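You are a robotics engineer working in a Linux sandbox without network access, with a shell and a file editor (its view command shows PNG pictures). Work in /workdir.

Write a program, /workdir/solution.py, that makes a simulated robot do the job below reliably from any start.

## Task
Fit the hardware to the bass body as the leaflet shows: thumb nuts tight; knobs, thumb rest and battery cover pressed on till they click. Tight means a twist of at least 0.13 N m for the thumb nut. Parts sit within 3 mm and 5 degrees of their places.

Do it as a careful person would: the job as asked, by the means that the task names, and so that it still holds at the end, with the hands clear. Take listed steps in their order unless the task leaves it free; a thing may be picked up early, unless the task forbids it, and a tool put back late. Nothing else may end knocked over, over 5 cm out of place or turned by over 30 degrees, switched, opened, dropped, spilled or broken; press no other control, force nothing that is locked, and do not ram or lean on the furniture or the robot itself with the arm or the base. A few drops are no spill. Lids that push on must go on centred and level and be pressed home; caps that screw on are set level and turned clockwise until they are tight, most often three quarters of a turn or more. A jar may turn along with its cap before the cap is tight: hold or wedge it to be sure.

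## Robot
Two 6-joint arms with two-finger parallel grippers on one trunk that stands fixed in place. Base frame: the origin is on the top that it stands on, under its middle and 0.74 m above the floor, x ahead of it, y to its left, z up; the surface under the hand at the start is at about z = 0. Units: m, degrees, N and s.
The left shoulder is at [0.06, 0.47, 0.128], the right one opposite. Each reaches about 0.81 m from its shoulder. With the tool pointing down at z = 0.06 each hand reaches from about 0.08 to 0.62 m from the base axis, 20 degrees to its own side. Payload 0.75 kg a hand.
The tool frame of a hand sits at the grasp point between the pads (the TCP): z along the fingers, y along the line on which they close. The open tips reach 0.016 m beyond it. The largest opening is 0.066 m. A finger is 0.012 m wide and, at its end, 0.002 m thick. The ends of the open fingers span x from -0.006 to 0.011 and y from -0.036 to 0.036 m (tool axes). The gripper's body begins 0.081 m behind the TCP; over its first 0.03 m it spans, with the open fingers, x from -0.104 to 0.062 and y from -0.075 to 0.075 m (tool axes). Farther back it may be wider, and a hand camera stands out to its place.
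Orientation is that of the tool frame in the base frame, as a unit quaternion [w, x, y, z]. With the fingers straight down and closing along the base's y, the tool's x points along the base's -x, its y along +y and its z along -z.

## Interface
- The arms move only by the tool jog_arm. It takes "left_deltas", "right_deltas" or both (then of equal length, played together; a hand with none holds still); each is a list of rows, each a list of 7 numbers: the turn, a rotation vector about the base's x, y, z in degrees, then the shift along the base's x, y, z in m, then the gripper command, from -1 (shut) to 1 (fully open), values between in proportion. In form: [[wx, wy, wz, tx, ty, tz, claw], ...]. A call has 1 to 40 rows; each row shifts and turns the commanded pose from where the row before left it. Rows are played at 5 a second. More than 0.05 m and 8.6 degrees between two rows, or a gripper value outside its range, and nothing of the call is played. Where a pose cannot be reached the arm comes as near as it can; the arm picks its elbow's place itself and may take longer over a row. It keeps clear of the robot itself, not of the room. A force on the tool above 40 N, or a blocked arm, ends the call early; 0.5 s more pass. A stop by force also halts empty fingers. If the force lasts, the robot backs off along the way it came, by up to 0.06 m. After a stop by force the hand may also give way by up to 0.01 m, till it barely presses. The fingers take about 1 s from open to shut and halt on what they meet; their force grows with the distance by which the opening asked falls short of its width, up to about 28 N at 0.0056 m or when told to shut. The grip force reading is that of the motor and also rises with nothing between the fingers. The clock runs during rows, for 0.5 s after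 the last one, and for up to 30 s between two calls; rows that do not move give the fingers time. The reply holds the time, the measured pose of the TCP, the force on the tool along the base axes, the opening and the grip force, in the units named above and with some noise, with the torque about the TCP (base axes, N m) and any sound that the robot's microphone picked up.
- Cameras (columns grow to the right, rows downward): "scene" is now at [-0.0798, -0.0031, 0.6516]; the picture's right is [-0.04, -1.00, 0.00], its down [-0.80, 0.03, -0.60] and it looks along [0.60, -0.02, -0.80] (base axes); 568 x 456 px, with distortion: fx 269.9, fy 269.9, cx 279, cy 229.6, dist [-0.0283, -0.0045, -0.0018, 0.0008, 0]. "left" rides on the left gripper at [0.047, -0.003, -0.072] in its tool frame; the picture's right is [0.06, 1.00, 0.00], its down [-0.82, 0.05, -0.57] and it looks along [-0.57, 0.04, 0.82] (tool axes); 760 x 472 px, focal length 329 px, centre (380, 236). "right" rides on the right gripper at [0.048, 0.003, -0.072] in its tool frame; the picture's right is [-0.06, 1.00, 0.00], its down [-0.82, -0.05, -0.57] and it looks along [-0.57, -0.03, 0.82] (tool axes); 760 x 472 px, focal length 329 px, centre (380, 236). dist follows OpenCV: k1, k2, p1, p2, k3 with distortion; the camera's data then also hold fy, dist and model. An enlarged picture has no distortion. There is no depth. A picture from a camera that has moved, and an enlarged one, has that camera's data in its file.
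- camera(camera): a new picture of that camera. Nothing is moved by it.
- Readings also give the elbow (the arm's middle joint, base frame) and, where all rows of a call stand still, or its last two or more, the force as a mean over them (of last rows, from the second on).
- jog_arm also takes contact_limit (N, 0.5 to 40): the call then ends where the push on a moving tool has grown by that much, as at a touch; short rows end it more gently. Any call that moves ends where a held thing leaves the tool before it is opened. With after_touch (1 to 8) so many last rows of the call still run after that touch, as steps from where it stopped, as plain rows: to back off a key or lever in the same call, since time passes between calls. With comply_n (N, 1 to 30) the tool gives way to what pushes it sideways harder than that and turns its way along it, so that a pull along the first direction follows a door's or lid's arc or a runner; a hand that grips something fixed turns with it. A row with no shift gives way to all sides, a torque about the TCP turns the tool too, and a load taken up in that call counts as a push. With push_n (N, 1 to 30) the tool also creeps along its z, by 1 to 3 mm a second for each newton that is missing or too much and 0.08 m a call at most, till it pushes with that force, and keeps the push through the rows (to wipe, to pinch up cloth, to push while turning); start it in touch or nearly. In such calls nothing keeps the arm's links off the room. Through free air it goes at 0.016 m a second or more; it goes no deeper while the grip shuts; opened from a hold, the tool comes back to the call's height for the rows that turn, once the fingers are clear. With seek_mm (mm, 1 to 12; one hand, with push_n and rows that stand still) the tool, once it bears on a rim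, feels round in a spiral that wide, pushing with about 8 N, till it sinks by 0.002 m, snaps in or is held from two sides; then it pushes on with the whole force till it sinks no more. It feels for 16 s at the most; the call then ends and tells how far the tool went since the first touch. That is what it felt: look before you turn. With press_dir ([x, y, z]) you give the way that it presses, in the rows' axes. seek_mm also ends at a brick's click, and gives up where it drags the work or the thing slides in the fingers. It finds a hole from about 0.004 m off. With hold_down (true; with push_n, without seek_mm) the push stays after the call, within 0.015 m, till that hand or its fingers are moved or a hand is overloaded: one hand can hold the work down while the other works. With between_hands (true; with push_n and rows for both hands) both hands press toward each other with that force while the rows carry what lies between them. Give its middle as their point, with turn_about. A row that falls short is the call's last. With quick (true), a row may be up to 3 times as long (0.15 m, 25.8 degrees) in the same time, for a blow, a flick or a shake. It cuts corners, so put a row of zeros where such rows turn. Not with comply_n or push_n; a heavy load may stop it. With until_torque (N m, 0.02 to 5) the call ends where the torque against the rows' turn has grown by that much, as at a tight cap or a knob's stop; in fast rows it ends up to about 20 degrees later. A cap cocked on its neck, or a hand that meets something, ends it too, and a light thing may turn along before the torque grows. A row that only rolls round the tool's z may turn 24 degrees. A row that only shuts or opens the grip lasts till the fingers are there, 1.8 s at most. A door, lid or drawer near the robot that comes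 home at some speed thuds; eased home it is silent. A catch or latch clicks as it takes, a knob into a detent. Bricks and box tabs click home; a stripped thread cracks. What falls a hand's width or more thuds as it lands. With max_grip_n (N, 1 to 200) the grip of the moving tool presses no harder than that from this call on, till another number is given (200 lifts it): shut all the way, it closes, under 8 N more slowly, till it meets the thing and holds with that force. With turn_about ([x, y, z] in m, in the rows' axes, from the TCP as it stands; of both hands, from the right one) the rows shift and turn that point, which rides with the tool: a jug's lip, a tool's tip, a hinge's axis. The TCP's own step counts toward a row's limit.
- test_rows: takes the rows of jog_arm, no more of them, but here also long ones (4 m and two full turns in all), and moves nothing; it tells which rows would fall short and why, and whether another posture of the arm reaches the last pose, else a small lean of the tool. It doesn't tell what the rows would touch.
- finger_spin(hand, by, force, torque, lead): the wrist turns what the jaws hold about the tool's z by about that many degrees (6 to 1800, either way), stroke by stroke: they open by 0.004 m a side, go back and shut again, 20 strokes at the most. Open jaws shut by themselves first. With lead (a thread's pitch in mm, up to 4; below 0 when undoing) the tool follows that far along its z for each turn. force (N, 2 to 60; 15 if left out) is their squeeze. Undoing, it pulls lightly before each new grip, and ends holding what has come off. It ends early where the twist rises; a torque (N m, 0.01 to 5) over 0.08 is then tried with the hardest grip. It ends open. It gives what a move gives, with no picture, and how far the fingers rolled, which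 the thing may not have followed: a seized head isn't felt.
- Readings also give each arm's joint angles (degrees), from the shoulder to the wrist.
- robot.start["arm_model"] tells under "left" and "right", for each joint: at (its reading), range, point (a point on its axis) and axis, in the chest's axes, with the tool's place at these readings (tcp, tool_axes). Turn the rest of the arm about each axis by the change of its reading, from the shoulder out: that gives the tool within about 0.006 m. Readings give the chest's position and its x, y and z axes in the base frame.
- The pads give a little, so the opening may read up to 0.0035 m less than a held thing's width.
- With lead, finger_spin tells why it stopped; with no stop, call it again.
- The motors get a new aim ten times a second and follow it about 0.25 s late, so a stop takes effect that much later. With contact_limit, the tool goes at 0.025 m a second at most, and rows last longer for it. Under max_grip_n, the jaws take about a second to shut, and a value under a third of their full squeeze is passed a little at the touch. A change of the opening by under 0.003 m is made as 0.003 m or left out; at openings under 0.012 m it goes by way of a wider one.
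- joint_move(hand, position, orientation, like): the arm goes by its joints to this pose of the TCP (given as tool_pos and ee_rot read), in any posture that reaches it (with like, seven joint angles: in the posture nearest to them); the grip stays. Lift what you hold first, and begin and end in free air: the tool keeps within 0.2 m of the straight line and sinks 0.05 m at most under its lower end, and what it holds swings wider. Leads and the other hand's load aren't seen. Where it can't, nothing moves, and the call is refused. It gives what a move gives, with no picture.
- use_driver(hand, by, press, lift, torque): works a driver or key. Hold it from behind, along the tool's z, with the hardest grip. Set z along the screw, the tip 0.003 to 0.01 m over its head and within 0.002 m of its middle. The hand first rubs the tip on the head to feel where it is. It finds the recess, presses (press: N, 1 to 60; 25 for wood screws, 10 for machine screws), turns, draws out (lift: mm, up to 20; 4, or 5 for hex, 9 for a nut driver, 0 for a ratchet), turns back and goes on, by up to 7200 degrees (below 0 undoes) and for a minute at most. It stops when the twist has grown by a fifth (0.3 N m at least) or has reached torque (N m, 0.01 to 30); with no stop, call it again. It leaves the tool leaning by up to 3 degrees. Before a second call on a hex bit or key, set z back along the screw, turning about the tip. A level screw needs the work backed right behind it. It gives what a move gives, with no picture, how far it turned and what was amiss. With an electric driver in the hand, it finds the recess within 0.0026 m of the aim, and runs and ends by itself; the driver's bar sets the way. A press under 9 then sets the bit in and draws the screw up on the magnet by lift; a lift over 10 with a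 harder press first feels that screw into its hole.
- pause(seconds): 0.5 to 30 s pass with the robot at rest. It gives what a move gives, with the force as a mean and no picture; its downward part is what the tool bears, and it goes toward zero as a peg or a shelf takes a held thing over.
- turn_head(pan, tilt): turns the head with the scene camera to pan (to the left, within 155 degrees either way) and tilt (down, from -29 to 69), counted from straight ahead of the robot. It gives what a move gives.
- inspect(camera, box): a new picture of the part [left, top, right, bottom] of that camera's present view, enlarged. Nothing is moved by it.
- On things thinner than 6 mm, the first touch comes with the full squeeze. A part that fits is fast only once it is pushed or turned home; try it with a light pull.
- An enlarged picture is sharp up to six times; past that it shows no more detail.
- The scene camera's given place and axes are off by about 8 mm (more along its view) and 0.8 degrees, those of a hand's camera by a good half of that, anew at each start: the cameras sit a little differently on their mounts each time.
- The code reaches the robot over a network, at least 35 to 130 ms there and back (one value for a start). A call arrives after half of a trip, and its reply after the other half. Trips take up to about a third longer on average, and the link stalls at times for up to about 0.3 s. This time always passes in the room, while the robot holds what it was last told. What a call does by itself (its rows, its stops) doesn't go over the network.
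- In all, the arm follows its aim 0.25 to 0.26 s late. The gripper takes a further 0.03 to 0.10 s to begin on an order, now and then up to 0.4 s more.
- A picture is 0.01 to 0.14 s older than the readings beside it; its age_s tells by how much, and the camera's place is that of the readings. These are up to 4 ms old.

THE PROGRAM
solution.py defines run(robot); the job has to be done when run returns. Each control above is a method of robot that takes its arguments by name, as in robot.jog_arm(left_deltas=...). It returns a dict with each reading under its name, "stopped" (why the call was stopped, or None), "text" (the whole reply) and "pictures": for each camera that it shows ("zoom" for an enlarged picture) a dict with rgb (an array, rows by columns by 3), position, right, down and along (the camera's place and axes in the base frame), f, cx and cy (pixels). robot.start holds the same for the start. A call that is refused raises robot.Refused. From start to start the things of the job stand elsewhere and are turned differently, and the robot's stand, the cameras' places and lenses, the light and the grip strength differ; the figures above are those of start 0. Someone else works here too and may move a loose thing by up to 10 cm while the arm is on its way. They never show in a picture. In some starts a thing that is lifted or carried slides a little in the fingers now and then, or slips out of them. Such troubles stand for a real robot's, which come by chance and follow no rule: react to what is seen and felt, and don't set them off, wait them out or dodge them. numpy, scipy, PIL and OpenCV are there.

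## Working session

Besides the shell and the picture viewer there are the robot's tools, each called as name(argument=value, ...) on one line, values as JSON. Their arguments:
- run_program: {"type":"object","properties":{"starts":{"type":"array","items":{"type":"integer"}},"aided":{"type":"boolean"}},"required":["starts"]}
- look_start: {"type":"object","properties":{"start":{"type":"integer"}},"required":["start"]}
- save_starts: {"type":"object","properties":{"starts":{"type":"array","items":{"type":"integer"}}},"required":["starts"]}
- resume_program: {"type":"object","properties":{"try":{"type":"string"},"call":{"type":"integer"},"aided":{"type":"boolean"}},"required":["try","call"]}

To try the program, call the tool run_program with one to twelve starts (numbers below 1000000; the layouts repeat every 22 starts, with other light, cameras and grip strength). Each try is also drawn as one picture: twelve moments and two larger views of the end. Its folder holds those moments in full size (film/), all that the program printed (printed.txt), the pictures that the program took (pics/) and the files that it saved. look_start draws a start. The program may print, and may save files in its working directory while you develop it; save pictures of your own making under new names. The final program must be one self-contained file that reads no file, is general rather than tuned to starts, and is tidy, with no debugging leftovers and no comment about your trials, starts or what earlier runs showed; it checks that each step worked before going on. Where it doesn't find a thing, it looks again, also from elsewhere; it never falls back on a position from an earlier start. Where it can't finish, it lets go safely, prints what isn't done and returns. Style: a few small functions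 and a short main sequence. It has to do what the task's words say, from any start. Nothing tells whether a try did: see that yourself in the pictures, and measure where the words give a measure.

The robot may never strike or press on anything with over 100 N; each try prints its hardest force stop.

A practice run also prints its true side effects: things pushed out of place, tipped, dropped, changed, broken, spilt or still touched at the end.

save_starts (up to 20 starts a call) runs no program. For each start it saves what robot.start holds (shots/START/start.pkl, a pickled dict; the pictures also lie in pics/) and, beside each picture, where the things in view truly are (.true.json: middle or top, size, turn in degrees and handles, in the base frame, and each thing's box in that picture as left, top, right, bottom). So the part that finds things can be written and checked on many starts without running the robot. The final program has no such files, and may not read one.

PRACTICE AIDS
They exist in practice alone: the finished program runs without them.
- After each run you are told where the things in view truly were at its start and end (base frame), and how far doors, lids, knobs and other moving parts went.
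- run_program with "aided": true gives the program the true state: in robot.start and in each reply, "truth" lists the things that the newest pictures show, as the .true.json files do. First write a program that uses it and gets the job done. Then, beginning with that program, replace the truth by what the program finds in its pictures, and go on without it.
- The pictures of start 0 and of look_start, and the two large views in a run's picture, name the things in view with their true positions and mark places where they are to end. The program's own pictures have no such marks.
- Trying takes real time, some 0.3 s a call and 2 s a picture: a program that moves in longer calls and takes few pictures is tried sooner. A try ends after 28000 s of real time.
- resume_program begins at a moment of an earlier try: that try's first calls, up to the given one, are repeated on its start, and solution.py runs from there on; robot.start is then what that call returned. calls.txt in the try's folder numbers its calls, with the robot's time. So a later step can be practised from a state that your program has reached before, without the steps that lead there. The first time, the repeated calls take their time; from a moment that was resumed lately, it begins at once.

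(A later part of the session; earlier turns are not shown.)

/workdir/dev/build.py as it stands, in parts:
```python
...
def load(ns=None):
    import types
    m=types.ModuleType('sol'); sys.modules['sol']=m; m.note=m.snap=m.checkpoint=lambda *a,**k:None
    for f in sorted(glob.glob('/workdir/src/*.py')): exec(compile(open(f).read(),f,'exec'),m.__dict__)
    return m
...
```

```bash
cd /workdir && cat > /tmp/mont.py <<'E'
import cv2,glob,numpy as np,os,sys,json
d,a,b=sys.argv[1],int(sys.argv[2]),int(sys.argv[3])
n=lambda f:int(os.path.basename(f).split('_')[0])
fs=[f for f in sorted(glob.glob(d+'/pics/*.png'),key=n) if a<=n(f)<=b]
ims=[]
for f in fs:
    im=cv2.resize(cv2.imread(f),(320,200)); p=json.load(open(f[:-3]+'json'))['position']
    cv2.putText(im,os.path.basename(f)[:-4]+' %d %d %d'%tuple(1000*x for x in p),(3,14),0,0.5,(0,255,0),1); ims.append(im)
while len(ims)%4: ims.append(ims[0]*0)
cv2.imwrite(sys.argv[4] if sys.argv[4:] else '/tmp/m.png',np.vstack([np.hstack(ims[i:i+4]) for i in range(0,len(ims),4)])); print(len(ims))
E
for s in 63 67 54 69 61; do echo start $s; awk '$4=="pause"{printf "%s(%s) ",$1,$2}' runs/033_start$s/calls.txt; echo; done
python3 - <<'E'
import glob,os,json
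n=lambda f:int(os.path.basename(f).split('_')[0])
for s,a,b in ((63,680,900),(67,90,330)):
    print(s,' | '.join('%s %d %d %d'%(os.path.basename(f)[:-5],*[1000*x for x in json.load(open(f))['position']]) for f in sorted(glob.glob(f'/workdir/runs/033_start{s}/pics/*zoom.json'),key=n) if a<=n(f)<=b))
E
```

```text
start 63
550(1114.9) 606(1227.6) 728(1445.8) 741(1473.0) 750(1489.8) 999(1964.5) 
start 67
181(402.8) 194(432.0) 245(549.5) 268(611.0) 485(1077.0) 1049(2108.5) 
start 54
83(196.2) 219(471.0) 226(486.8) 979(1940.4) 
start 69
205(474.4) 936(1934.1) 964(1981.3) 
start 61
495(1029.8) 908(1825.6) 
63 684_zoom 386 -57 156 | 688_zoom 429 -239 138 | 697_zoom 424 -155 176 | 704_zoom 420 -153 141 | 708_zoom 420 -152 156 | 711_zoom 455 -282 140 | 719_zoom 423 -134 175 | 728_zoom 421 -132 142 | 732_zoom 421 -132 159 | 735_zoom 643 -277 142 | 742_zoom 351 -312 132 | 752_zoom 314 -320 166 | 754_zoom 361 -345 128 | 762_zoom 423 -115 170 | 772_zoom 424 -115 142 | 776_zoom 425 -114 167 | 779_zoom 148 -418 144 | 792_zoom 147 -417 136 | 806_zoom 147 -419 136 | 815_zoom 219 -398 133 | 821_zoom 92 -190 125 | 827_zoom 71 -197 129 | 834_zoom 427 -100 167 | 842_zoom 426 -96 142 | 846_zoom 425 -96 165 | 849_zoom 247 125 128 | 856_zoom 237 117 120 | 863_zoom 237 25 122 | 870_zoom 287 -162 173 | 877_zoom 285 -169 147 | 881_zoom 286 -168 166 | 893_zoom 284 -171 170 | 896_zoom 457 179 123
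67 090_zoom 475 -121 165 | 106_zoom 474 -120 126 | 111_zoom 474 -121 140 | 125_zoom 444 -113 139 | 130_zoom 588 212 123 | 142_zoom 288 -86 169 | 162_zoom 293 -93 119 | 166_zoom 286 -85 142 | 180_zoom 248 -132 151 | 297_zoom -85 0 645 | 298_zoom -85 0 645 | 299_zoom -85 0 645 | 300_zoom -85 0 645 | 301_zoom -85 0 645 | 302_zoom -85 0 645
```

```bash
cd /workdir && python3 /tmp/mont.py runs/033_start63 777 828 /tmp/m.png; python3 /tmp/mont.py runs/033_start67 181 330 /tmp/m2.png; sed -n 715,760p runs/033_start63/calls.txt | awk '{printf "%s:%s(%s) ", $1,$4,$2} END{print ""}';  sed -n 165,290p runs/033_start67/calls.txt | awk '{printf "%s:%s(%s) ", $1,$4,$2} END{print ""}'
```

```text
8
32
715:jog_arm(1421.2) 716:jog_arm(1423.2) 717:camera(1423.3) 718:inspect(1423.6) 719:jog_arm(1428.3) 720:jog_arm(1429.7) 721:inspect(1429.8) 722:jog_arm(1432.7) 723:jog_arm(1435.3) 724:jog_arm(1437.9) 725:jog_arm(1440.5) 726:jog_arm(1443.0) 727:jog_arm(1444.2) 728:pause(1445.8) 729:jog_arm(1446.6) 730:jog_arm(1448.6) 731:jog_arm(1451.9) 732:joint_move(1452.7) 733:jog_arm(1456.7) 734:inspect(1456.8) 735:jog_arm(1459.6) 736:jog_arm(1462.2) 737:jog_arm(1464.8) 738:jog_arm(1467.4) 739:jog_arm(1470.0) 740:jog_arm(1471.5) 741:pause(1473.0) 742:jog_arm(1473.8) 743:jog_arm(1475.9) 744:jog_arm(1479.1) 745:joint_move(1480.0) 746:jog_arm(1483.9) 747:inspect(1484.0) 748:jog_arm(1486.8) 749:jog_arm(1488.2) 750:pause(1489.8) 751:jog_arm(1490.6) 752:jog_arm(1492.7) 753:jog_arm(1495.9) 754:joint_move(1496.8) 755:jog_arm(1500.7) 756:inspect(1500.8) 757:jog_arm(1503.7) 758:jog_arm(1505.9) 759:jog_arm(1506.9) 760:jog_arm(1509.3) 
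165:jog_arm(370.8) 166:jog_arm(373.4) 167:jog_arm(374.9) 168:jog_arm(376.3) 169:camera(376.4) 170:jog_arm(378.2) 171:jog_arm(380.1) 172:camera(380.2) 173:jog_arm(388.4) 174:jog_arm(389.4) 175:camera(389.4) 176:jog_arm(392.8) 177:jog_arm(395.4) 178:jog_arm(397.9) 179:jog_arm(399.9) 180:jog_arm(401.3) 181:pause(402.8) 182:jog_arm(403.6) 183:jog_arm(405.6) 184:jog_arm(409.8) 185:joint_move(410.7) 186:jog_arm(417.0) 187:camera(417.1) 188:jog_arm(420.4) 189:jog_arm(423.0) 190:jog_arm(425.6) 191:jog_arm(427.7) 192:jog_arm(429.0) 193:jog_arm(430.4) 194:pause(432.0) 195:jog_arm(432.8) 196:jog_arm(434.7) 197:jog_arm(439.2) 198:joint_move(440.0) 199:jog_arm(446.2) 200:camera(446.2) 201:jog_arm(449.6) 202:jog_arm(452.1) 203:jog_arm(454.7) 204:jog_arm(457.3) 205:jog_arm(459.8) 206:jog_arm(462.2) 207:jog_arm(463.7) 208:jog_arm(466.1) 209:jog_arm(472.3) 210:camera(472.3) 211:jog_arm(475.6) 212:jog_arm(477.4) 213:jog_arm(478.4) 214:jog_arm(480.4) 215:jog_arm(485.7) 216:jog_arm(490.9) 217:camera(491.0) 218:jog_arm(494.3) 219:jog_arm(496.9) 220:jog_arm(499.5) 221:jog_arm(502.0) 222:jog_arm(504.6) 223:jog_arm(506.8) 224:jog_arm(507.9) 225:jog_arm(510.3) 226:jog_arm(516.3) 227:camera(516.3) 228:jog_arm(519.8) 229:jog_arm(522.4) 230:camera(522.5) 231:jog_arm(525.4) 232:jog_arm(526.9) 233:jog_arm(528.5) 234:camera(528.5) 235:jog_arm(530.6) 236:jog_arm(532.6) 237:camera(532.6) 238:jog_arm(537.1) 239:jog_arm(538.0) 240:camera(538.1) 241:jog_arm(542.9) 242:jog_arm(545.1) 243:jog_arm(546.6) 244:jog_arm(548.0) 245:pause(549.5) 246:jog_arm(550.3) 247:jog_arm(552.3) 248:jog_arm(556.1) 249:joint_move(557.0) 250:jog_arm(560.6) 251:jog_arm(562.0) 252:camera(562.1) 253:jog_arm(569.6) 254:joint_move(570.4) 255:joint_move(571.3) 256:inspect(571.3) 257:inspect(571.4) 258:inspect(571.5) 259:inspect(571.5)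 260:inspect(571.6) 261:inspect(571.6) 262:jog_arm(579.9) 263:camera(580.0) 264:jog_arm(585.7) 265:camera(585.7) 266:jog_arm(607.3) 267:camera(607.4) 268:pause(611.0) 269:jog_arm(611.8) 270:jog_arm(613.8) 271:jog_arm(618.0) 272:joint_move(618.8) 273:jog_arm(622.7) 274:jog_arm(623.5) 275:camera(623.5) 276:jog_arm(628.7) 277:camera(628.8) 278:jog_arm(654.3) 279:jog_arm(655.5) 280:camera(655.5) 281:jog_arm(660.1) 282:jog_arm(662.5) 283:jog_arm(663.8) 284:jog_arm(666.2) 285:jog_arm(675.1) 286:camera(675.1) 287:jog_arm(678.8) 288:jog_arm(681.4) 289:jog_arm(683.2) 290:jog_arm(684.1) 
```

View /tmp/m.png

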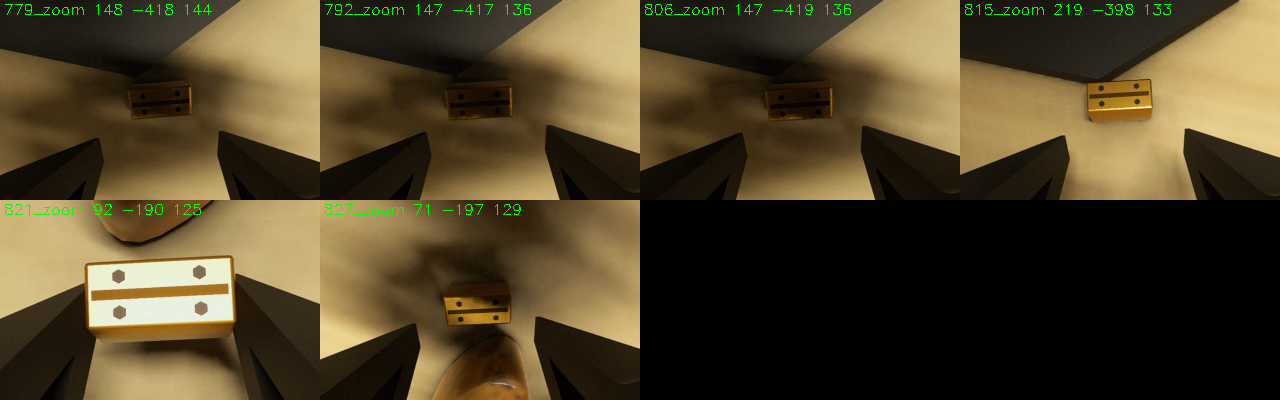

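View /tmp/m2.png

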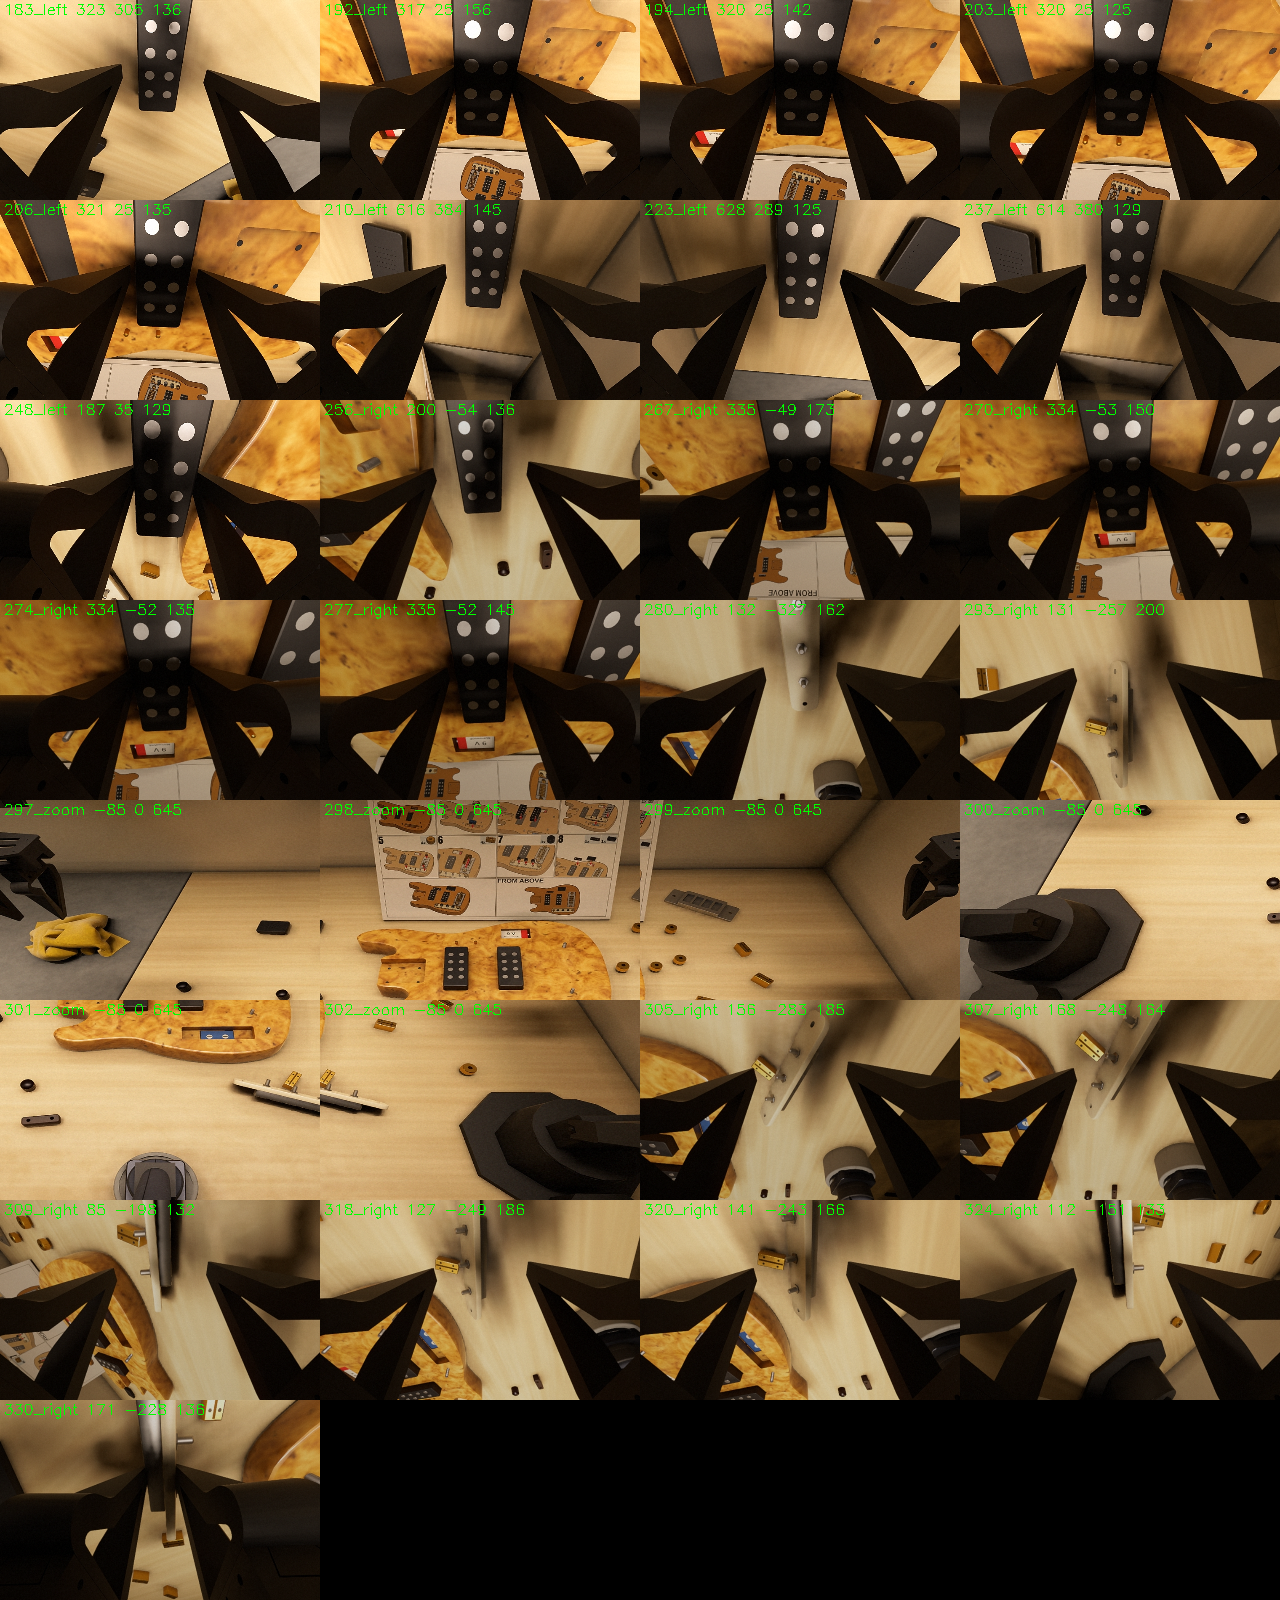

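```bash
cd /workdir && python3 - <<'E'
import cv2,numpy as np,glob,os,json
n=lambda f:int(os.path.basename(f).split('_')[0])
for s,a,b in ((54,225,275),(69,215,245)):
    print(s,' | '.join('%s %d %d %d'%(os.path.basename(f)[:-5],*[1000*x for x in json.load(open(f))['position']]) for f in sorted(glob.glob(f'/workdir/runs/033_start{s}/pics/*.json'),key=n) if a<=n(f)<=b))
a=cv2.imread('runs/033_start67/pics/280_right.png'); b=cv2.imread('runs/033_start67/pics/293_right.png'); cv2.imwrite('/tmp/m2.png',np.hstack([a,b]))
E
python3 /tmp/mont.py runs/033_start54 244 275 /tmp/m.png; ls runs/033_start67/film; cat src/l_search.py
```

```text
54 226_left 97 293 158 | 233_left 313 -21 157 | 236_left 315 -24 150 | 248_left 316 -26 133 | 251_left 316 -26 161 | 255_right 241 -390 141 | 262_right 238 -350 140 | 270_right 253 -475 142
69 216_right 188 -45 138 | 225_right 323 -46 169 | 227_right 326 -48 147 | 233_right 325 -47 130 | 237_right 325 -48 139 | 240_right 16 -219 159
8
00_0s.png
01_58s.png
02_128s.png
03_205s.png
04_325s.png
05_516s.png
06_726s.png
07_945s.png
08_1170s.png
09_1440s.png
10_1778s.png
11_2117s.png


# ---------------------------------------------------------------- looking again for what is lost

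NEAR, FAR = 35, 70  # radii of search


def look_over(bench, point, distance):
    """Brings a hand's camera over a point, so far from it, and returns that arm."""
    tools = np.array([upright(yaw=yaw * DEG) @ twist(np.r_[0, lean * DEG, 0, 0, 0, 0]) @ FINGERS_DOWN
                      for yaw in range(0, 360, 15) for lean in (-40, -25, -12, 0, 12, 25)])
    eye = bench.arms[0].eye
    tools[:, :3, 3] = point - tools[:, :3, :3] @ carry(eye, (0, -0.3 * distance, distance))
    slant = np.arccos(((tools @ eye)[:, 2, 3] - point[2]) / distance / np.hypot(1, 0.3) * 0.999)
    arm, tool = handiest(bench, tools, np.abs(slant / DEG - 20) / 15, finger_points(FULL_OPENING) + 20 * UP)
    bench.travel(arm, tool)
    if arm.claw < FULL_OPENING:
        arm.set_opening(FULL_OPENING)
    return arm


def uncluttered(bench, view):
    """The view with the edges of all known things hidden; the faces of the long ones stay in view."""
    for part in bench.parts:
        shape = part.kind.shape
        view.hide(outline(view, shape, part.pose, 2)[0][:, None] if part.kind.long else shape.solids, part.pose, 1)
    for rim, _ in POCKETS + [PREAMP_WELL, NECK_POCKET]:
        view.hide(np.stack([rim, np.roll(rim, 1, 0)], 1), bench.body, 1)
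    view.hide(STUDS, bench.body, 1)
    view.hide([np.insert(side, 2, z, axis=1) for side in np.stack([BODY_RIM, np.roll(BODY_RIM, 1, 0)], 1)
               for z in (-3, -BODY_TOP)], bench.body, 3)
    view.hide([LEAFLET], bench.leaflet, 3)
    return view


def hovering(relief, kind, pose):
    """How far a part in this pose would be above what is under it."""
    points = carry(pose, kind.bulk)
    return (points[:, 2] - relief.under(points[:, None] + circle(14, 0)).min(1)).min()


def confirm(bench, relief, kind, rough):
    """The pose of a part that a fit from afar suggests, as seen from close by, or None."""
    middle = carry(rough, kind.middle)
    view = uncluttered(bench, close_view(look_over(bench, middle, 150), kind, rough, most=2))
    fit = find_close_up(view, kind, np.r_[middle[:2], carry(rough, kind.points)[:, 2].min()])
    height = 0 if kind.long else hovering(relief, kind, fit.pose)
    snap("close", view, [(kind.shape, fit.pose)])
    note("  examine", kind.name, fit.support, fit.all_round, fit.seen, fit.pose, tilt_of(fit.pose) / DEG, height)
    clear = fit.support > (0.6 if kind.colour == "pale" else 0.68) and fit.all_round > 0.42 and fit.seen > 0.45
    return view.slid(fit.pose, -height) if clear and abs(height) < 10 and has_colour(view, kind, fit.pose) else None


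def examine(bench, kind, point, radius):
    """The pose of a part that lies near a point, whichever way up, or None."""
    relief = bench.relief()
    around = relief.under(lattice(*[(middle - radius, middle + radius) for middle in point[:2]], pitch=20))
    levels = [z for z in (0, BODY_TOP) if (np.abs(around - z) < 20).any()] or [0]
    view = uncluttered(bench, look_over(bench, np.r_[point[:2], levels[-1]], 160 + radius).look())
    fits = [fit for z in levels for fit in find_any_way_up(view, kind, np.r_[point[:2], z], radius, 2)
            if fit.support > 0.42 and fit.all_round > 0.25 and has_colour(view, kind, fit.pose)]
    fits.sort(key=lambda fit: -fit.evidence + max(abs(hovering(relief, kind, fit.pose)) - 15, 0))
    snap("examine", view, [(kind.shape, fit.pose) for fit in fits[:3]] or [(BODY, bench.body)], half=200, size=500)
    tried = []
    for fit in fits:
        middle = carry(fit.pose, kind.middle)
        if len(tried) < 2 and all(norm(middle - other) > 20 for other in tried):
            tried.append(middle)
            pose = confirm(bench, relief, kind, fit.pose)
            if pose is not None:
                return pose
    return None


def look_again(bench):
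    """A new view of the whole table, by which the body's place is brought up to date."""
    bench.park()
    for arm in bench.arms:
        arm.jump(parking_pose(arm))
    view = bench.scene(WHOLE_TABLE, 3)
    body = bench.grain.search(View(view.picture, view.pose), bench.body, 110)
    note("  again", gap(body, bench.body))
    if norm(gap(body, bench.body) / spread(2, 4)) > 1:
        bench.move_body(body)
    bench.body_in_doubt = False
    return view


def strays(bench, view, kind):
    """Points at which the scene camera sees something that is neither a known part nor the bare scene."""
    view, relief = View(view.picture, view.pose), bench.relief()
    bench.hide_surroundings(view)
    for part in bench.parts:
        view.hide([part.kind.points], part.pose, 4)
    points = []
    for pixel in thickest(changes(view, bench.bare), np.sqrt(kind.size[0] * kind.size[1]) / 3, 3):
        on_body = view.cast(pixel, BODY_TOP + 8)
        points.append(on_body if relief.under(on_body) > 15 else view.cast(pixel, 8))
    snap("strays", view, [(Shape([post(30, 0, 0.1)]), pose_of(None, point)) for point in points] or [(BODY, bench.body)], half=500, size=900)
    return points


def hints(bench, kind):
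    """Points around which to look for a lost part, and within what radius; the likeliest first."""
    last = bench.body[:3, 3] if bench.last_seen is None else bench.last_seen
    if bench.last_seen is not None:
        yield last, NEAR
    view = look_again(bench)
    points = strays(bench, view, kind)
    bench.hide_fixtures(view)
    bench.hide_parts(view, bench.body)
    maps = colour_maps(view)
    standing = [pose[:3, 3] for _, pose in find_kind(view, kind, 2, maps)]
    points.sort(key=lambda point: norm(point[:2] - last[:2]) > 150)
    yield from ((point, NEAR) for point in points[:2] + standing + points[2:])
    yield last, FAR
    yield from ((view.cast(pixel, 8), NEAR) for pixel in seeds(view, kind, maps, 3))
    right, left, far = bench.table
    grid = lattice((60, far - 50), (right + 50, left - 50), (0, 0), pitch=1.5 * FAR)
    yield from ((point, FAR) for point in sorted(grid, key=lambda point: norm(point[:2] - last[:2])))


def lies_home(bench, kind, place):
    """The part that is seen to lie at a place, or None."""
    part = Part(kind, bench.body @ place, place)
    fit, seat, _ = fit_at_place(bench, part, place)
    return part if fit.support > 0.72 and fit.face > -3 and norm(gap(fit.pose, seat)[3:5]) < 2 else None


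def lies_loose(bench, kind, point, radius):
    """The part that is seen to lie loose near a point, or None."""
    pose = examine(bench, kind, point, radius)
    if pose is None:
        return None
    wrong_face = kind.two_faced and pose[:3, 2] @ bench.last_up < 0
    return Part(kind, overturned(kind, pose) if wrong_face else pose, fallen=True)


def locate(bench, kind, place):
    """Searches the table and the body for a part that is not on the bench's list, and adds it."""
    for point, radius in hints(bench, kind):
        part = None
        with suppress(Trouble):
            if norm(point[:2] - (bench.body @ place)[:2, 3]) < NEAR:
                part = lies_home(bench, kind, place)
        with suppress(Trouble):
            part = part or lies_loose(bench, kind, point, radius)
        if part is not None:
            bench.parts.append(part)
            bench.last_seen = None
            return part
    return None
```

View /tmp/m2.png

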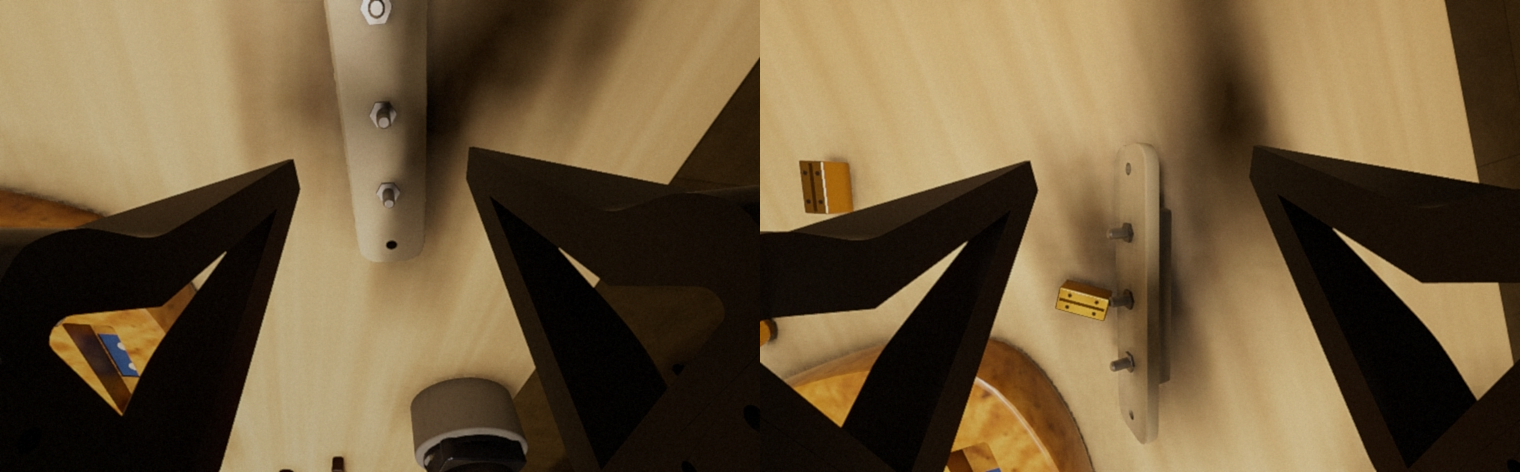

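View /tmp/m.png

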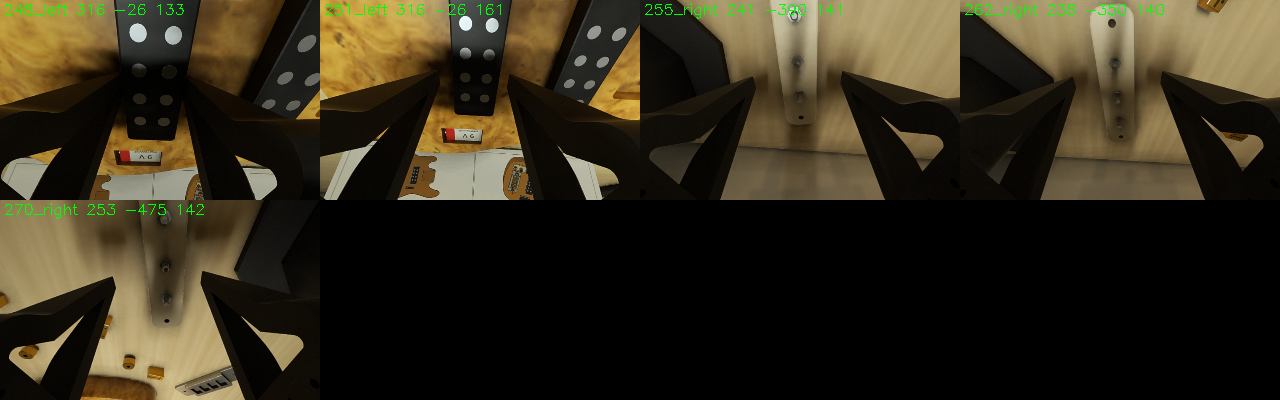

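```bash
cd /workdir && cat runs/02[5-9]_start*/log.txt runs/03[0-2]_start*/log.txt | grep TROUBLE | grep -v "DROP\|BACK" | cut -d' ' -f4- | sed 's/row [0-9]*/row/; s/(right\|(left//' | cut -c1-90 | sort | uniq -c | sort -rn | head -40; grep -h "sight control plate" runs/02[5-9]_start*/log.txt runs/03[0-2]_start*/log.txt | head -70; cat src/c_edges.py
```

```text
     35 preamp the preamp does not go home
     32 thumb rest no hand can take the thumb rest
     26 saddle no clear way for the arm
     24 bridge plate no hand can take the bridge plate
     23 thumb nut no hand gets there
     23 pickup the pickup lies otherwise than was thought
     22 thumb nut the thumb nut is not at its place
     18 thumb nut no clear way for the arm
     18 control plate no hand can take the control plate
     18 battery no hand can take the battery
     13 thumb nut the body is not where it was
     13 pickup 
     13 bridge plate no clear way for the arm
     10 thumb nut the thumb nut does not get tight
     10 pickup no hand can take the pickup
      9 saddle stopped in row  hand): the held thing left the tool; the commanded pose is now the 
      9 battery the battery is not where it was
      8 thumb rest the thumb rest does not go home
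      8 thumb rest 
      8 thumb nut stopped in row  hand): the held thing left the tool; the commanded pose is now t
      8 saddle 
      8 battery 
      7 thumb rest the hand does not get there
      7 thumb nut the hand does not get there
      7 knob 
      7 control plate 
      6 thumb nut 
      6 battery cover 
      5 saddle the saddle lies otherwise than was thought
      5 saddle the hand does not get there
      5 pickup the pickup is not where it was
      4 thumb nut the thumb nut is not where it was
      4 thumb nut test
      4 saddle no hand can take the saddle
      4 preamp 
      4 pickup test
      4 bridge plate 
      4 battery the fingers missed the battery
      4 battery test
      4  try: S.fill(b,k,k.places[0]); note('TROUBLE',name,'GAVE UP')
208 457s   sight control plate 0.75 0.24 0.76 [ 0.22 -0.46 -0.47] [ 0.03 -0.64 -1.27]
225 487s   sight control plate 0.73 0.24 0.76 [ 0.11 -0.52 -0.87] [0.25 0.76 0.13]
242 518s   sight control plate 0.73 0.24 0.72 [ 0.24 -0.55 -0.49] [-0.81  0.18 -0.15]
207 447s   sight control plate 0.83 0.30 0.66 [ 0.1  -0.03 -0.04] [-0.33  1.12 -1.19]
201 432s   sight control plate 0.82 0.25 0.40 [-0.01 -0.06 -0.02] [-0.59  0.76 -1.39]
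216 472s   sight control plate 0.78 0.34 0.68 [-0.02 -0.03 -0.02] [ 0.92 -0.8  -0.32]
225 487s   sight control plate 0.74 0.24 0.75 [ 0.28 -0.47 -0.44] [-0.11 -0.07 -1.33]
243 533s   sight control plate 0.70 0.17 0.73 [-0.13  0.27  0.06] [-0.96 -1.04  0.52]
206 441s   sight control plate 0.59 0.13 0.72 [-0.2  -0.04 -0.18] [ 0.14 -0.44  1.08]
250 498s   sight control plate 0.78 0.24 0.72 [ 0.06  0.32 -0.14] [-0.44 -0.23  0.07]
458 1095s   sight control plate 0.74 0.21 0.73 [ 0.19  0.   -0.37] [1.58 2.73 0.74]
190 404s   sight control plate 0.80 0.24 0.74 [ 0.08  0.3  -0.2 ] [-0.33  0.06  0.14]
212 432s   sight control plate 0.71 0.21 0.72 [ 0.07 -0.28  0.14] [-1.32  0.55 -1.53]
174 357s   sight control plate 0.78 0.25 0.70 [ 0.06  0.16 -0.16] [0.92 0.65 0.85]
188 396s   sight control plate 0.76 0.29 0.66 [ 0.08  0.17 -0.05] [-0.23  0.25 -0.29]
213 475s   sight control plate 0.80 0.31 0.72 [-0.29  0.32  0.15] [-4.28 -1.92  0.22]
218 465s   sight control plate 0.70 0.18 0.69 [ 0.16 -0.27 -0.5 ] [1.95 2.07 0.54]
243 508s   sight control plate 0.77 0.27 0.60 [-0.09 -0.02  0.13] [-1.26 -0.01 -1.28]
206 447s   sight control plate 0.73 0.21 0.73 [ 0.22 -0.03 -0.31] [1.64 2.89 0.28]
497 1122s   sight control plate 0.77 0.23 0.73 [-0.01  0.04 -0.15] [ 0.06  0.04 -0.36]
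256 508s   sight control plate 0.73 0.25 0.71 [-0.18 -0.3   0.16] [-1.51  0.28 -0.66]
185 387s   sight control plate 0.73 0.21 0.65 [-0.49  0.6  -0.02] [-1.78 -0.57 -0.44]
216 446s   sight control plate 0.69 0.19 0.59 [-0.24 -0.04 -0.28] [ 0.39  0.45 -1.08]
167 340s   sight control plate 0.76 0.25 0.70 [ 0.05  0.2  -0.24] [0.75 0.93 1.07]
184 387s   sight control plate 0.77 0.29 0.67 [ 0.01  0.17 -0.02] [-0.43  0.35 -0.44]
305 684s   sight control plate 0.77 0.30 0.69 [-0.33  0.31  0.12] [-3.97 -2.07  0.06]
236 534s   sight control plate 0.78 0.25 0.71 [-0.09 -0.17 -0.02] [-0.59  0.22 -0.14]
217 463s   sight control plate 0.77 0.27 0.62 [-0.1  0.   0.1] [-0.82 -0.15 -1.12]
226 502s   sight control plate 0.74 0.19 0.73 [0.05 0.03 0.36] [-0.76  1.21 -0.68]
244 531s   sight control plate 0.70 0.19 0.74 [-0.19  0.02  0.05] [-0.42  0.68 -0.16]
223 487s   sight control plate 0.72 0.21 0.73 [ 0.22 -0.11 -0.3 ] [1.43 2.27 0.25]
263 568s   sight control plate 0.80 0.27 0.76 [ 1.22  1.6  -0.01] [ 2.01  0.65 -6.66]
226 454s   sight control plate 0.78 0.29 0.72 [-0.43  0.32 -0.23] [-5.26 -2.2  -2.5 ]
220 441s   sight control plate 0.77 0.25 0.69 [ 0.36  0.44 -0.34] [0.7  1.1  1.55]
234 480s   sight control plate 0.78 0.29 0.67 [0.18 0.12 0.04] [-0.2   0.65 -0.22]
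217 472s   sight control plate 0.76 0.25 0.59 [-0.01  0.15  0.06] [-1.18 -0.07 -1.19]
127 291s   sight control plate 0.64 0.15 0.71 [-0.09 -0.11 -0.31] [ 0.49 -0.42  0.18]
47 116s   sight control plate 0.75 0.27 0.98 [-0.39  0.29  0.02] [-2.1  -0.36 -0.31]
61 148s   sight control plate 0.86 0.43 0.69 [-0.01 -0.13 -0.12] [ 1.23 -1.63 -0.05]
83 218s   sight control plate 0.68 0.35 0.88 [ 0.19 -0.13  0.24] [ 0.27 -0.65 -1.95]
103 278s   sight control plate 0.73 0.20 0.71 [-0.12  0.16 -0.19] [-0.35  0.06 -0.17]
47 117s   sight control plate 0.49 0.15 1.00 [ 0.01  0.1  -2.86] [54.58  2.83 -0.7 ]
76 233s   sight control plate 0.73 0.23 0.71 [ 0.46 -0.08  0.03] [ 0.03 -0.1   0.06]
89 266s   sight control plate 0.81 0.38 0.71 [-0.09  0.19  0.1 ] [ 1.06 -0.35 -0.41]
111 329s   sight control plate 0.85 0.40 0.72 [ 0.06 -0.17 -0.04] [-0.11 -0.02  0.02]
135 392s   sight control plate 0.83 0.40 0.71 [ 0.02 -0.04 -0.19] [ 0.37 -0.07 -0.04]
152 436s   sight control plate 0.83 0.30 0.71 [-0.02 -0.01 -0.  ] [0.1  0.05 0.27]
694 1458s   sight control plate 0.85 0.31 0.68 [-0.04 -0.01  0.03] [ 0.17  0.05 -0.12]
716 1522s   sight control plate 0.80 0.29 0.72 [ 0.09 -0.06 -0.22] [ 0.06  0.54 -0.29]
737 1588s   sight control plate 0.76 0.26 0.74 [0.7  0.58 0.01] [-0.27  0.08  0.6 ]
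754 1643s   sight control plate 0.85 0.32 0.71 [ 1.59 -0.85 -0.77] [1.34 0.52 2.75]
227 527s   sight control plate 0.76 0.24 0.80 [ 0.18 -0.25 -0.38] [-0.11 -0.2  -0.82]
244 574s   sight control plate 0.71 0.21 0.72 [0.42 0.35 0.22] [-1.18 -0.47  2.35]
182 387s   sight control plate 0.76 0.24 0.75 [-0.02  0.12 -0.06] [ 0.02  0.06 -0.31]
184 385s   sight control plate 0.81 0.28 0.56 [-0.16  0.12  0.07] [-1.08  0.11 -1.13]
186 398s   sight control plate 0.80 0.28 0.70 [ 0.13  0.05 -0.21] [0.93 0.6  0.65]
204 448s   sight control plate 0.79 0.28 0.72 [-0.04  0.24  0.02] [ 0.26  0.22 -0.58]
223 469s   sight control plate 0.74 0.26 0.54 [-0.15  0.41  0.21] [-4.91 -1.87  0.05]
213 499s   sight control plate 0.85 0.32 0.74 [ 0.23  0.05 -0.11] [-0.53  0.5  -1.43]
203 434s   sight control plate 0.78 0.29 0.64 [ 0.21 -0.33 -0.36] [ 1.58 -0.09  0.35]
163 355s   sight control plate 0.73 0.22 0.59 [-0.16  0.2   0.21] [-1.35  1.19  0.61]
179 397s   sight control plate 0.77 0.28 0.71 [ 0.03  0.12 -0.09] [ 0.88 -0.48 -0.47]
564 1081s   sight control plate 0.78 0.27 0.71 [-0.01 -0.17 -0.04] [-0.99 -0.98 -1.06]


# ---------------------------------------------------------------- fitting shapes to pictures

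class View:
    """An undistorted picture, its camera's pose, and the pixels that are known to be hidden."""

    def __init__(self, picture, pose):
        self.picture, self.rgb, self.pose = picture, picture["rgb"], pose
        self.f, self.centre = picture["f"], np.array([picture["cx"], picture["cy"]])
        self.smooth = cv2.GaussianBlur(self.rgb.astype(np.float32), (0, 0), 0.8)
        self.hidden = np.zeros(self.rgb.shape[:2], np.uint8)

    def project(self, points):
        local = (points - self.pose[:3, 3]) @ self.pose[:3, :3]
        return local[..., :2] / np.maximum(local[..., 2:], 1.0) * self.f + self.centre

    def cast(self, pixels, z):
        """The points at height z that the pixels show."""
        pixels = np.asarray(pixels, float)
        rays = np.insert((pixels - self.centre) / self.f, 2, 1.0, axis=-1) @ self.pose[:3, :3].T
        return self.pose[:3, 3] + rays * (z - self.pose[2, 3]) / rays[..., 2:]

    def slid(self, pose, rise):
        """The pose, slid along the line of sight till it is so much higher."""
        return moved(pose, np.r_[0, 0, 0, rise * (pose[:3, 3] - self.pose[:3, 3]) / (pose[2, 3] - self.pose[2, 3])])

    def scale(self, point):
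        """Pixels per mm at a point."""
        return self.f / max((point - self.pose[:3, 3]) @ self.pose[:3, 2], 1.0)

    def shows(self, pixels, border=3):
        height, width = self.hidden.shape
        x, y = np.moveaxis(np.rint(pixels).astype(int), -1, 0)
        within = (x >= border) & (x < width - border) & (y >= border) & (y < height - border)
        return within & (self.hidden[np.clip(y, 0, height - 1), np.clip(x, 0, width - 1)] == 0)

    def in_front(self, points):
        """Points whose hull is that part of the given points' hull which lies in front of the camera."""
        depth = (points - self.pose[:3, 3]) @ self.pose[:3, 2] - 8
        front, back = points[depth > 0], points[depth <= 0]
        shares = depth[depth > 0, None] / (depth[depth > 0, None] - depth[depth <= 0])
        return np.vstack([front, (front[:, None] + shares[..., None] * (back - front[:, None])).reshape(-1, 3)])

    def hide(self, solids, pose, margin=1.0):
        for points in (self.in_front(carry(pose, solid)) for solid in solids):
            if len(points):
                hull = cv2.convexHull(np.rint(self.project(points)).astype(np.int32))
                cv2.fillConvexPoly(self.hidden, hull, 1)
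                cv2.polylines(self.hidden, [hull], True, 1, int(2 * margin * self.scale(points.mean(0))) + 1)

    def sample(self, pixels):
        return cv2.remap(self.smooth, pixels.astype(np.float32), None, cv2.INTER_CUBIC,
                         borderMode=cv2.BORDER_REPLICATE)


def along_loop(points, pixels, spacing):
    """Evenly spaced points of a closed line, and the line's outward normals in the picture."""
    steps = np.roll(pixels, -1, 0) - pixels
    lengths = np.hypot(*steps.T) + 1e-9
    ends = np.cumsum(lengths)
    count = int(np.clip(ends[-1] / spacing, 6, 400))
    at = (np.arange(count) + 0.5) * ends[-1] / count
    side = np.searchsorted(ends, at)
    share = 1 - (ends[side] - at) / lengths[side]
    sense = np.sign(np.sum(pixels[:, 0] * steps[:, 1] - pixels[:, 1] * steps[:, 0]))
    normals = sense * np.c_[steps[side, 1], -steps[side, 0]] / lengths[side, None]
    return points[side] + share[:, None] * (np.roll(points, -1, 0) - points)[side], normals


def depth_inside(hull, pixels):
    """How far pixels lie inside a convex polygon."""
    sides = np.roll(hull, -1, 0) - hull
    sides /= np.hypot(*sides.T)[:, None] + 1e-9
    offsets = pixels[:, None] - hull
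    return (sides[:, 0] * offsets[..., 1] - sides[:, 1] * offsets[..., 0]).min(1)


def outline(view, shape, pose, spacing):
    """Visible edge points in the shape's frame, their normals in the picture, and which of them lie on marks."""
    hulls, curves, eye = [], [], carry(inverse(pose), view.pose[:3, 3])
    for solid in shape.solids if eye[2] > 0 else shape.solids[::-1]:
        pixels = view.project(carry(pose, solid))
        corners = cv2.convexHull(pixels.astype(np.float32), returnPoints=False).ravel()
        hulls.append(pixels[corners])
        curves.append((solid[corners], pixels[corners], len(hulls)))
    for mark in shape.marks:
        if eye[2] > mark[0, 2] + 0.15 * norm(eye):
            level = sum(solid[:, 2].max() < mark[0, 2] + 0.5 for solid in shape.solids)
            curves.append((mark, view.project(carry(pose, mark)), level))
    if eye[2] < -0.15 * norm(eye):
        curves += [(mark, view.project(carry(pose, mark)), len(hulls)) for mark in shape.under]
    found = []
    for index, (points, pixels, level) in enumerate(curves):
        points, normals = along_loop(points, pixels, spacing)
        pixels = view.project(carry(pose, points))
        inside = np.array([depth_inside(hull, pixels) for hull in hulls]).reshape(len(hulls), len(points))
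        keep = (inside[level:] < -0.5).all(0)
        if shape.mouth is not None:
            depth = shape.mouth[2] - points[:, 2:]
            crossing = points + (eye - points) * depth / (eye[2] - points[:, 2:])
            keep &= (depth[:, 0] < -1.5) | (np.abs(crossing[:, :2]) < shape.mouth[:2] - 1).all(1)
        found.append((points[keep], normals[keep], np.full(keep.sum(), index >= len(hulls))))
    return [np.concatenate(column) for column in zip(*found)]


def contrast(change, level):
    """The strength of a colour change against the local brightness; changes of hue count more."""
    relative = change / (level + 25)
    grey = relative.mean(-1)
    return np.sqrt(grey ** 2 + 3 * ((relative - grey[..., None]) ** 2).sum(-1))


def edge_peaks(view, pixels, normals, reach):
    """Places and strengths of the edges that cross each normal within reach."""
    steps = np.arange(-reach - 2, reach + 3)
    lines = pixels[:, None] + steps[:, None] * normals[:, None]
    tangents = 1.5 * normals[:, None, ::-1] * [1, -1]
    profile = sum(view.sample(lines + side * tangents) for side in (-1, 0, 1)) / 3
    level = ndimage.uniform_filter1d(profile, 13, axis=1)
    strength = contrast(profile[:, 2:] - profile[:, :-2], level[:, 1:-1])
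    slope = np.linalg.norm(profile[:, 2:] - profile[:, :-2], axis=2)
    before, here, after = slope[:, :-2], slope[:, 1:-1], slope[:, 2:]
    peak = (here > before) & (here >= after) & view.shows(lines[:, 2:-2])
    places = steps[2:-2] + peak * (after - before) / (2 * np.maximum(2 * here - before - after, 1e-6))
    return places, strength[:, 1:-1] * peak


def pixel_rates(view, points, normals, origin):
    """Motion of points along their normals per unit turn about the origin and per unit shift."""
    local = (points - view.pose[:3, 3]) @ view.pose[:3, :3]
    rates = np.c_[normals, -(normals * local[:, :2]).sum(1) / local[:, 2]] * view.f / local[:, 2:]
    rates = rates @ view.pose[:3, :3].T
    return np.c_[np.cross(points - origin, rates), rates]


@dataclass
class Fit:
    pose: np.ndarray
    support: float = 0.0  # share of the outline in view that lies on edges
    strength: float = 0.0  # mean contrast along it
    seen: float = 0.0  # share of the outline that is in view
    length: float = 0.0  # length of the outline in view
    all_round: float = 0.0  # the support in the direction in which it is weakest
    face: float = 0.0  # above 0 if the marks that should be in view are there, below 0 if they are missing

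    @property
    def quality(self):
        return self.support + self.strength

    @property
    def evidence(self):
        return (0.6 * self.support + 0.4 * self.all_round - 0.4) * self.length


def refine(view, shape, pose, doubt, reach, axes=None, start=None):
    """Fits a pose to the edges within reach (mm); doubt is how far it may leave the given one along axes."""
    to_world = np.kron(np.eye(2), np.eye(3) if axes is None else axes) * doubt
    prior, pose = pose, pose if start is None else start
    scale = view.scale(pose[:3, 3])
    spacing = np.clip(scale, 2.5, 6)
    for width in np.geomspace(max(reach * scale, 2), 2, 4):
        points, normals, marked = outline(view, shape, pose, spacing)
        points = carry(pose, points)
        shown = view.shows(view.project(points))
        if shown.sum() < 8:
            return Fit(pose)
        points, normals = points[shown], normals[shown]
        places, strengths = edge_peaks(view, view.project(points), normals, int(1.5 * width) + 1)
        rates = pixel_rates(view, points, normals, pose[:3, 3]) @ to_world
        known = np.linalg.solve(to_world, gap(pose, prior))
        step, rows = np.zeros(6), np.arange(len(points))
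        for blur in np.linspace(0.7, 0.35, 4) * width:
            misses = places - (rates @ step)[:, None]
            best = np.argmax(strengths * np.exp(-0.5 * (misses / blur) ** 2), 1)
            firm = strengths[rows, best] ** 2 / (strengths[rows, best] ** 2 + 0.05 ** 2)
            weights = 0.3 * firm / (1 + (misses[rows, best] / blur) ** 2) ** 2
            step = np.linalg.solve(rates.T * weights @ rates + np.eye(6),
                                   rates.T @ (weights * places[rows, best]) - known)
        pose = moved(pose, to_world @ step)
    close = np.exp(-0.5 * (misses[rows, best] / max(0.8, 0.25 * scale)) ** 2)
    facing, on_edge = (normals @ circle(2, 0)[:, :2].T) ** 4, close * firm
    return Fit(pose, on_edge.mean(), np.mean(close * np.minimum(strengths[rows, best], 0.6)), shown.mean(),
               len(points) * spacing / scale, np.min(on_edge @ facing / (facing.sum(0) + 1)),
               np.sum(on_edge[marked[shown]] - 0.55) * spacing / scale)


def edge_maps(view, pixel, half, shrink):
    """Edge evidence in eight directions around a pixel, in a picture shrunk by a whole factor."""
    size = 2 * int(half / shrink) + 1
    grid = np.stack(np.meshgrid(*2 * [(np.arange(size * shrink) - (size * shrink - 1) / 2)]), -1) + pixel
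    patch = cv2.resize(view.sample(grid), (size, size), interpolation=cv2.INTER_AREA)
    level = cv2.blur(patch, (5, 5))
    dx, dy = cv2.Sobel(patch, -1, 1, 0) / 4, cv2.Sobel(patch, -1, 0, 1) / 4
    angles = np.arange(8) * np.pi / 8
    strength = np.array([contrast(dx * np.cos(a) + dy * np.sin(a), level) for a in angles])
    total = strength.max(0)
    ridge = total / (cv2.dilate(total, np.ones((3, 3))) + 1e-6)
    evidence = (strength / (total + 1e-6)) ** 6 * ridge ** 2 * total ** 2 / (total ** 2 + 0.07 ** 2)
    shown = view.shows(grid[shrink // 2::shrink, shrink // 2::shrink])
    return np.where(shown, evidence, 0.15).astype(np.float32)


def search(view, shape, poses, radius, step=1.0, count=3):
    """The best few of the given poses when each is slid about within radius on its level."""
    centre = poses[0][:3, 3]
    scale = view.scale(centre)
    shrink = max(1, round(step * scale))
    extent = max(np.linalg.norm(points, axis=1).max() for points in shape.solids + shape.marks)
    middle = view.project(centre)
    maps = edge_maps(view, middle, min(1.5 * scale * (radius + extent), 500), shrink)
    size = maps.shape[1]
    ticks = np.arange(-int(radius / step), int(radius / step) + 1) * step
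    shifts = np.array([(x, y, 0) for x in ticks for y in ticks if np.hypot(x, y) <= radius], np.float32)
    results = []
    for pose in poses:
        points, normals, _ = outline(view, shape, pose, max(2.5, scale * extent / 12))
        pixels = view.project(shifts[:, None] + carry(pose, points))
        cells = np.clip(np.rint((pixels - middle) / shrink).astype(int) + size // 2, 0, size - 1)
        bins = np.rint(np.arctan2(normals[:, 1], normals[:, 0]) * 8 / np.pi).astype(int) % 8
        scores = maps[bins, cells[..., 1], cells[..., 0]].mean(1)
        for _ in range(min(count, 6 if len(poses) < 200 else 1)):
            best = scores.argmax()
            results.append((scores[best], moved(pose, np.r_[0, 0, 0, shifts[best]])))
            scores[np.linalg.norm(shifts - shifts[best], axis=1) < 2.5 * step] = 0
    results.sort(key=lambda result: -result[0])
    return [pose for _, pose in results[:count]]
```

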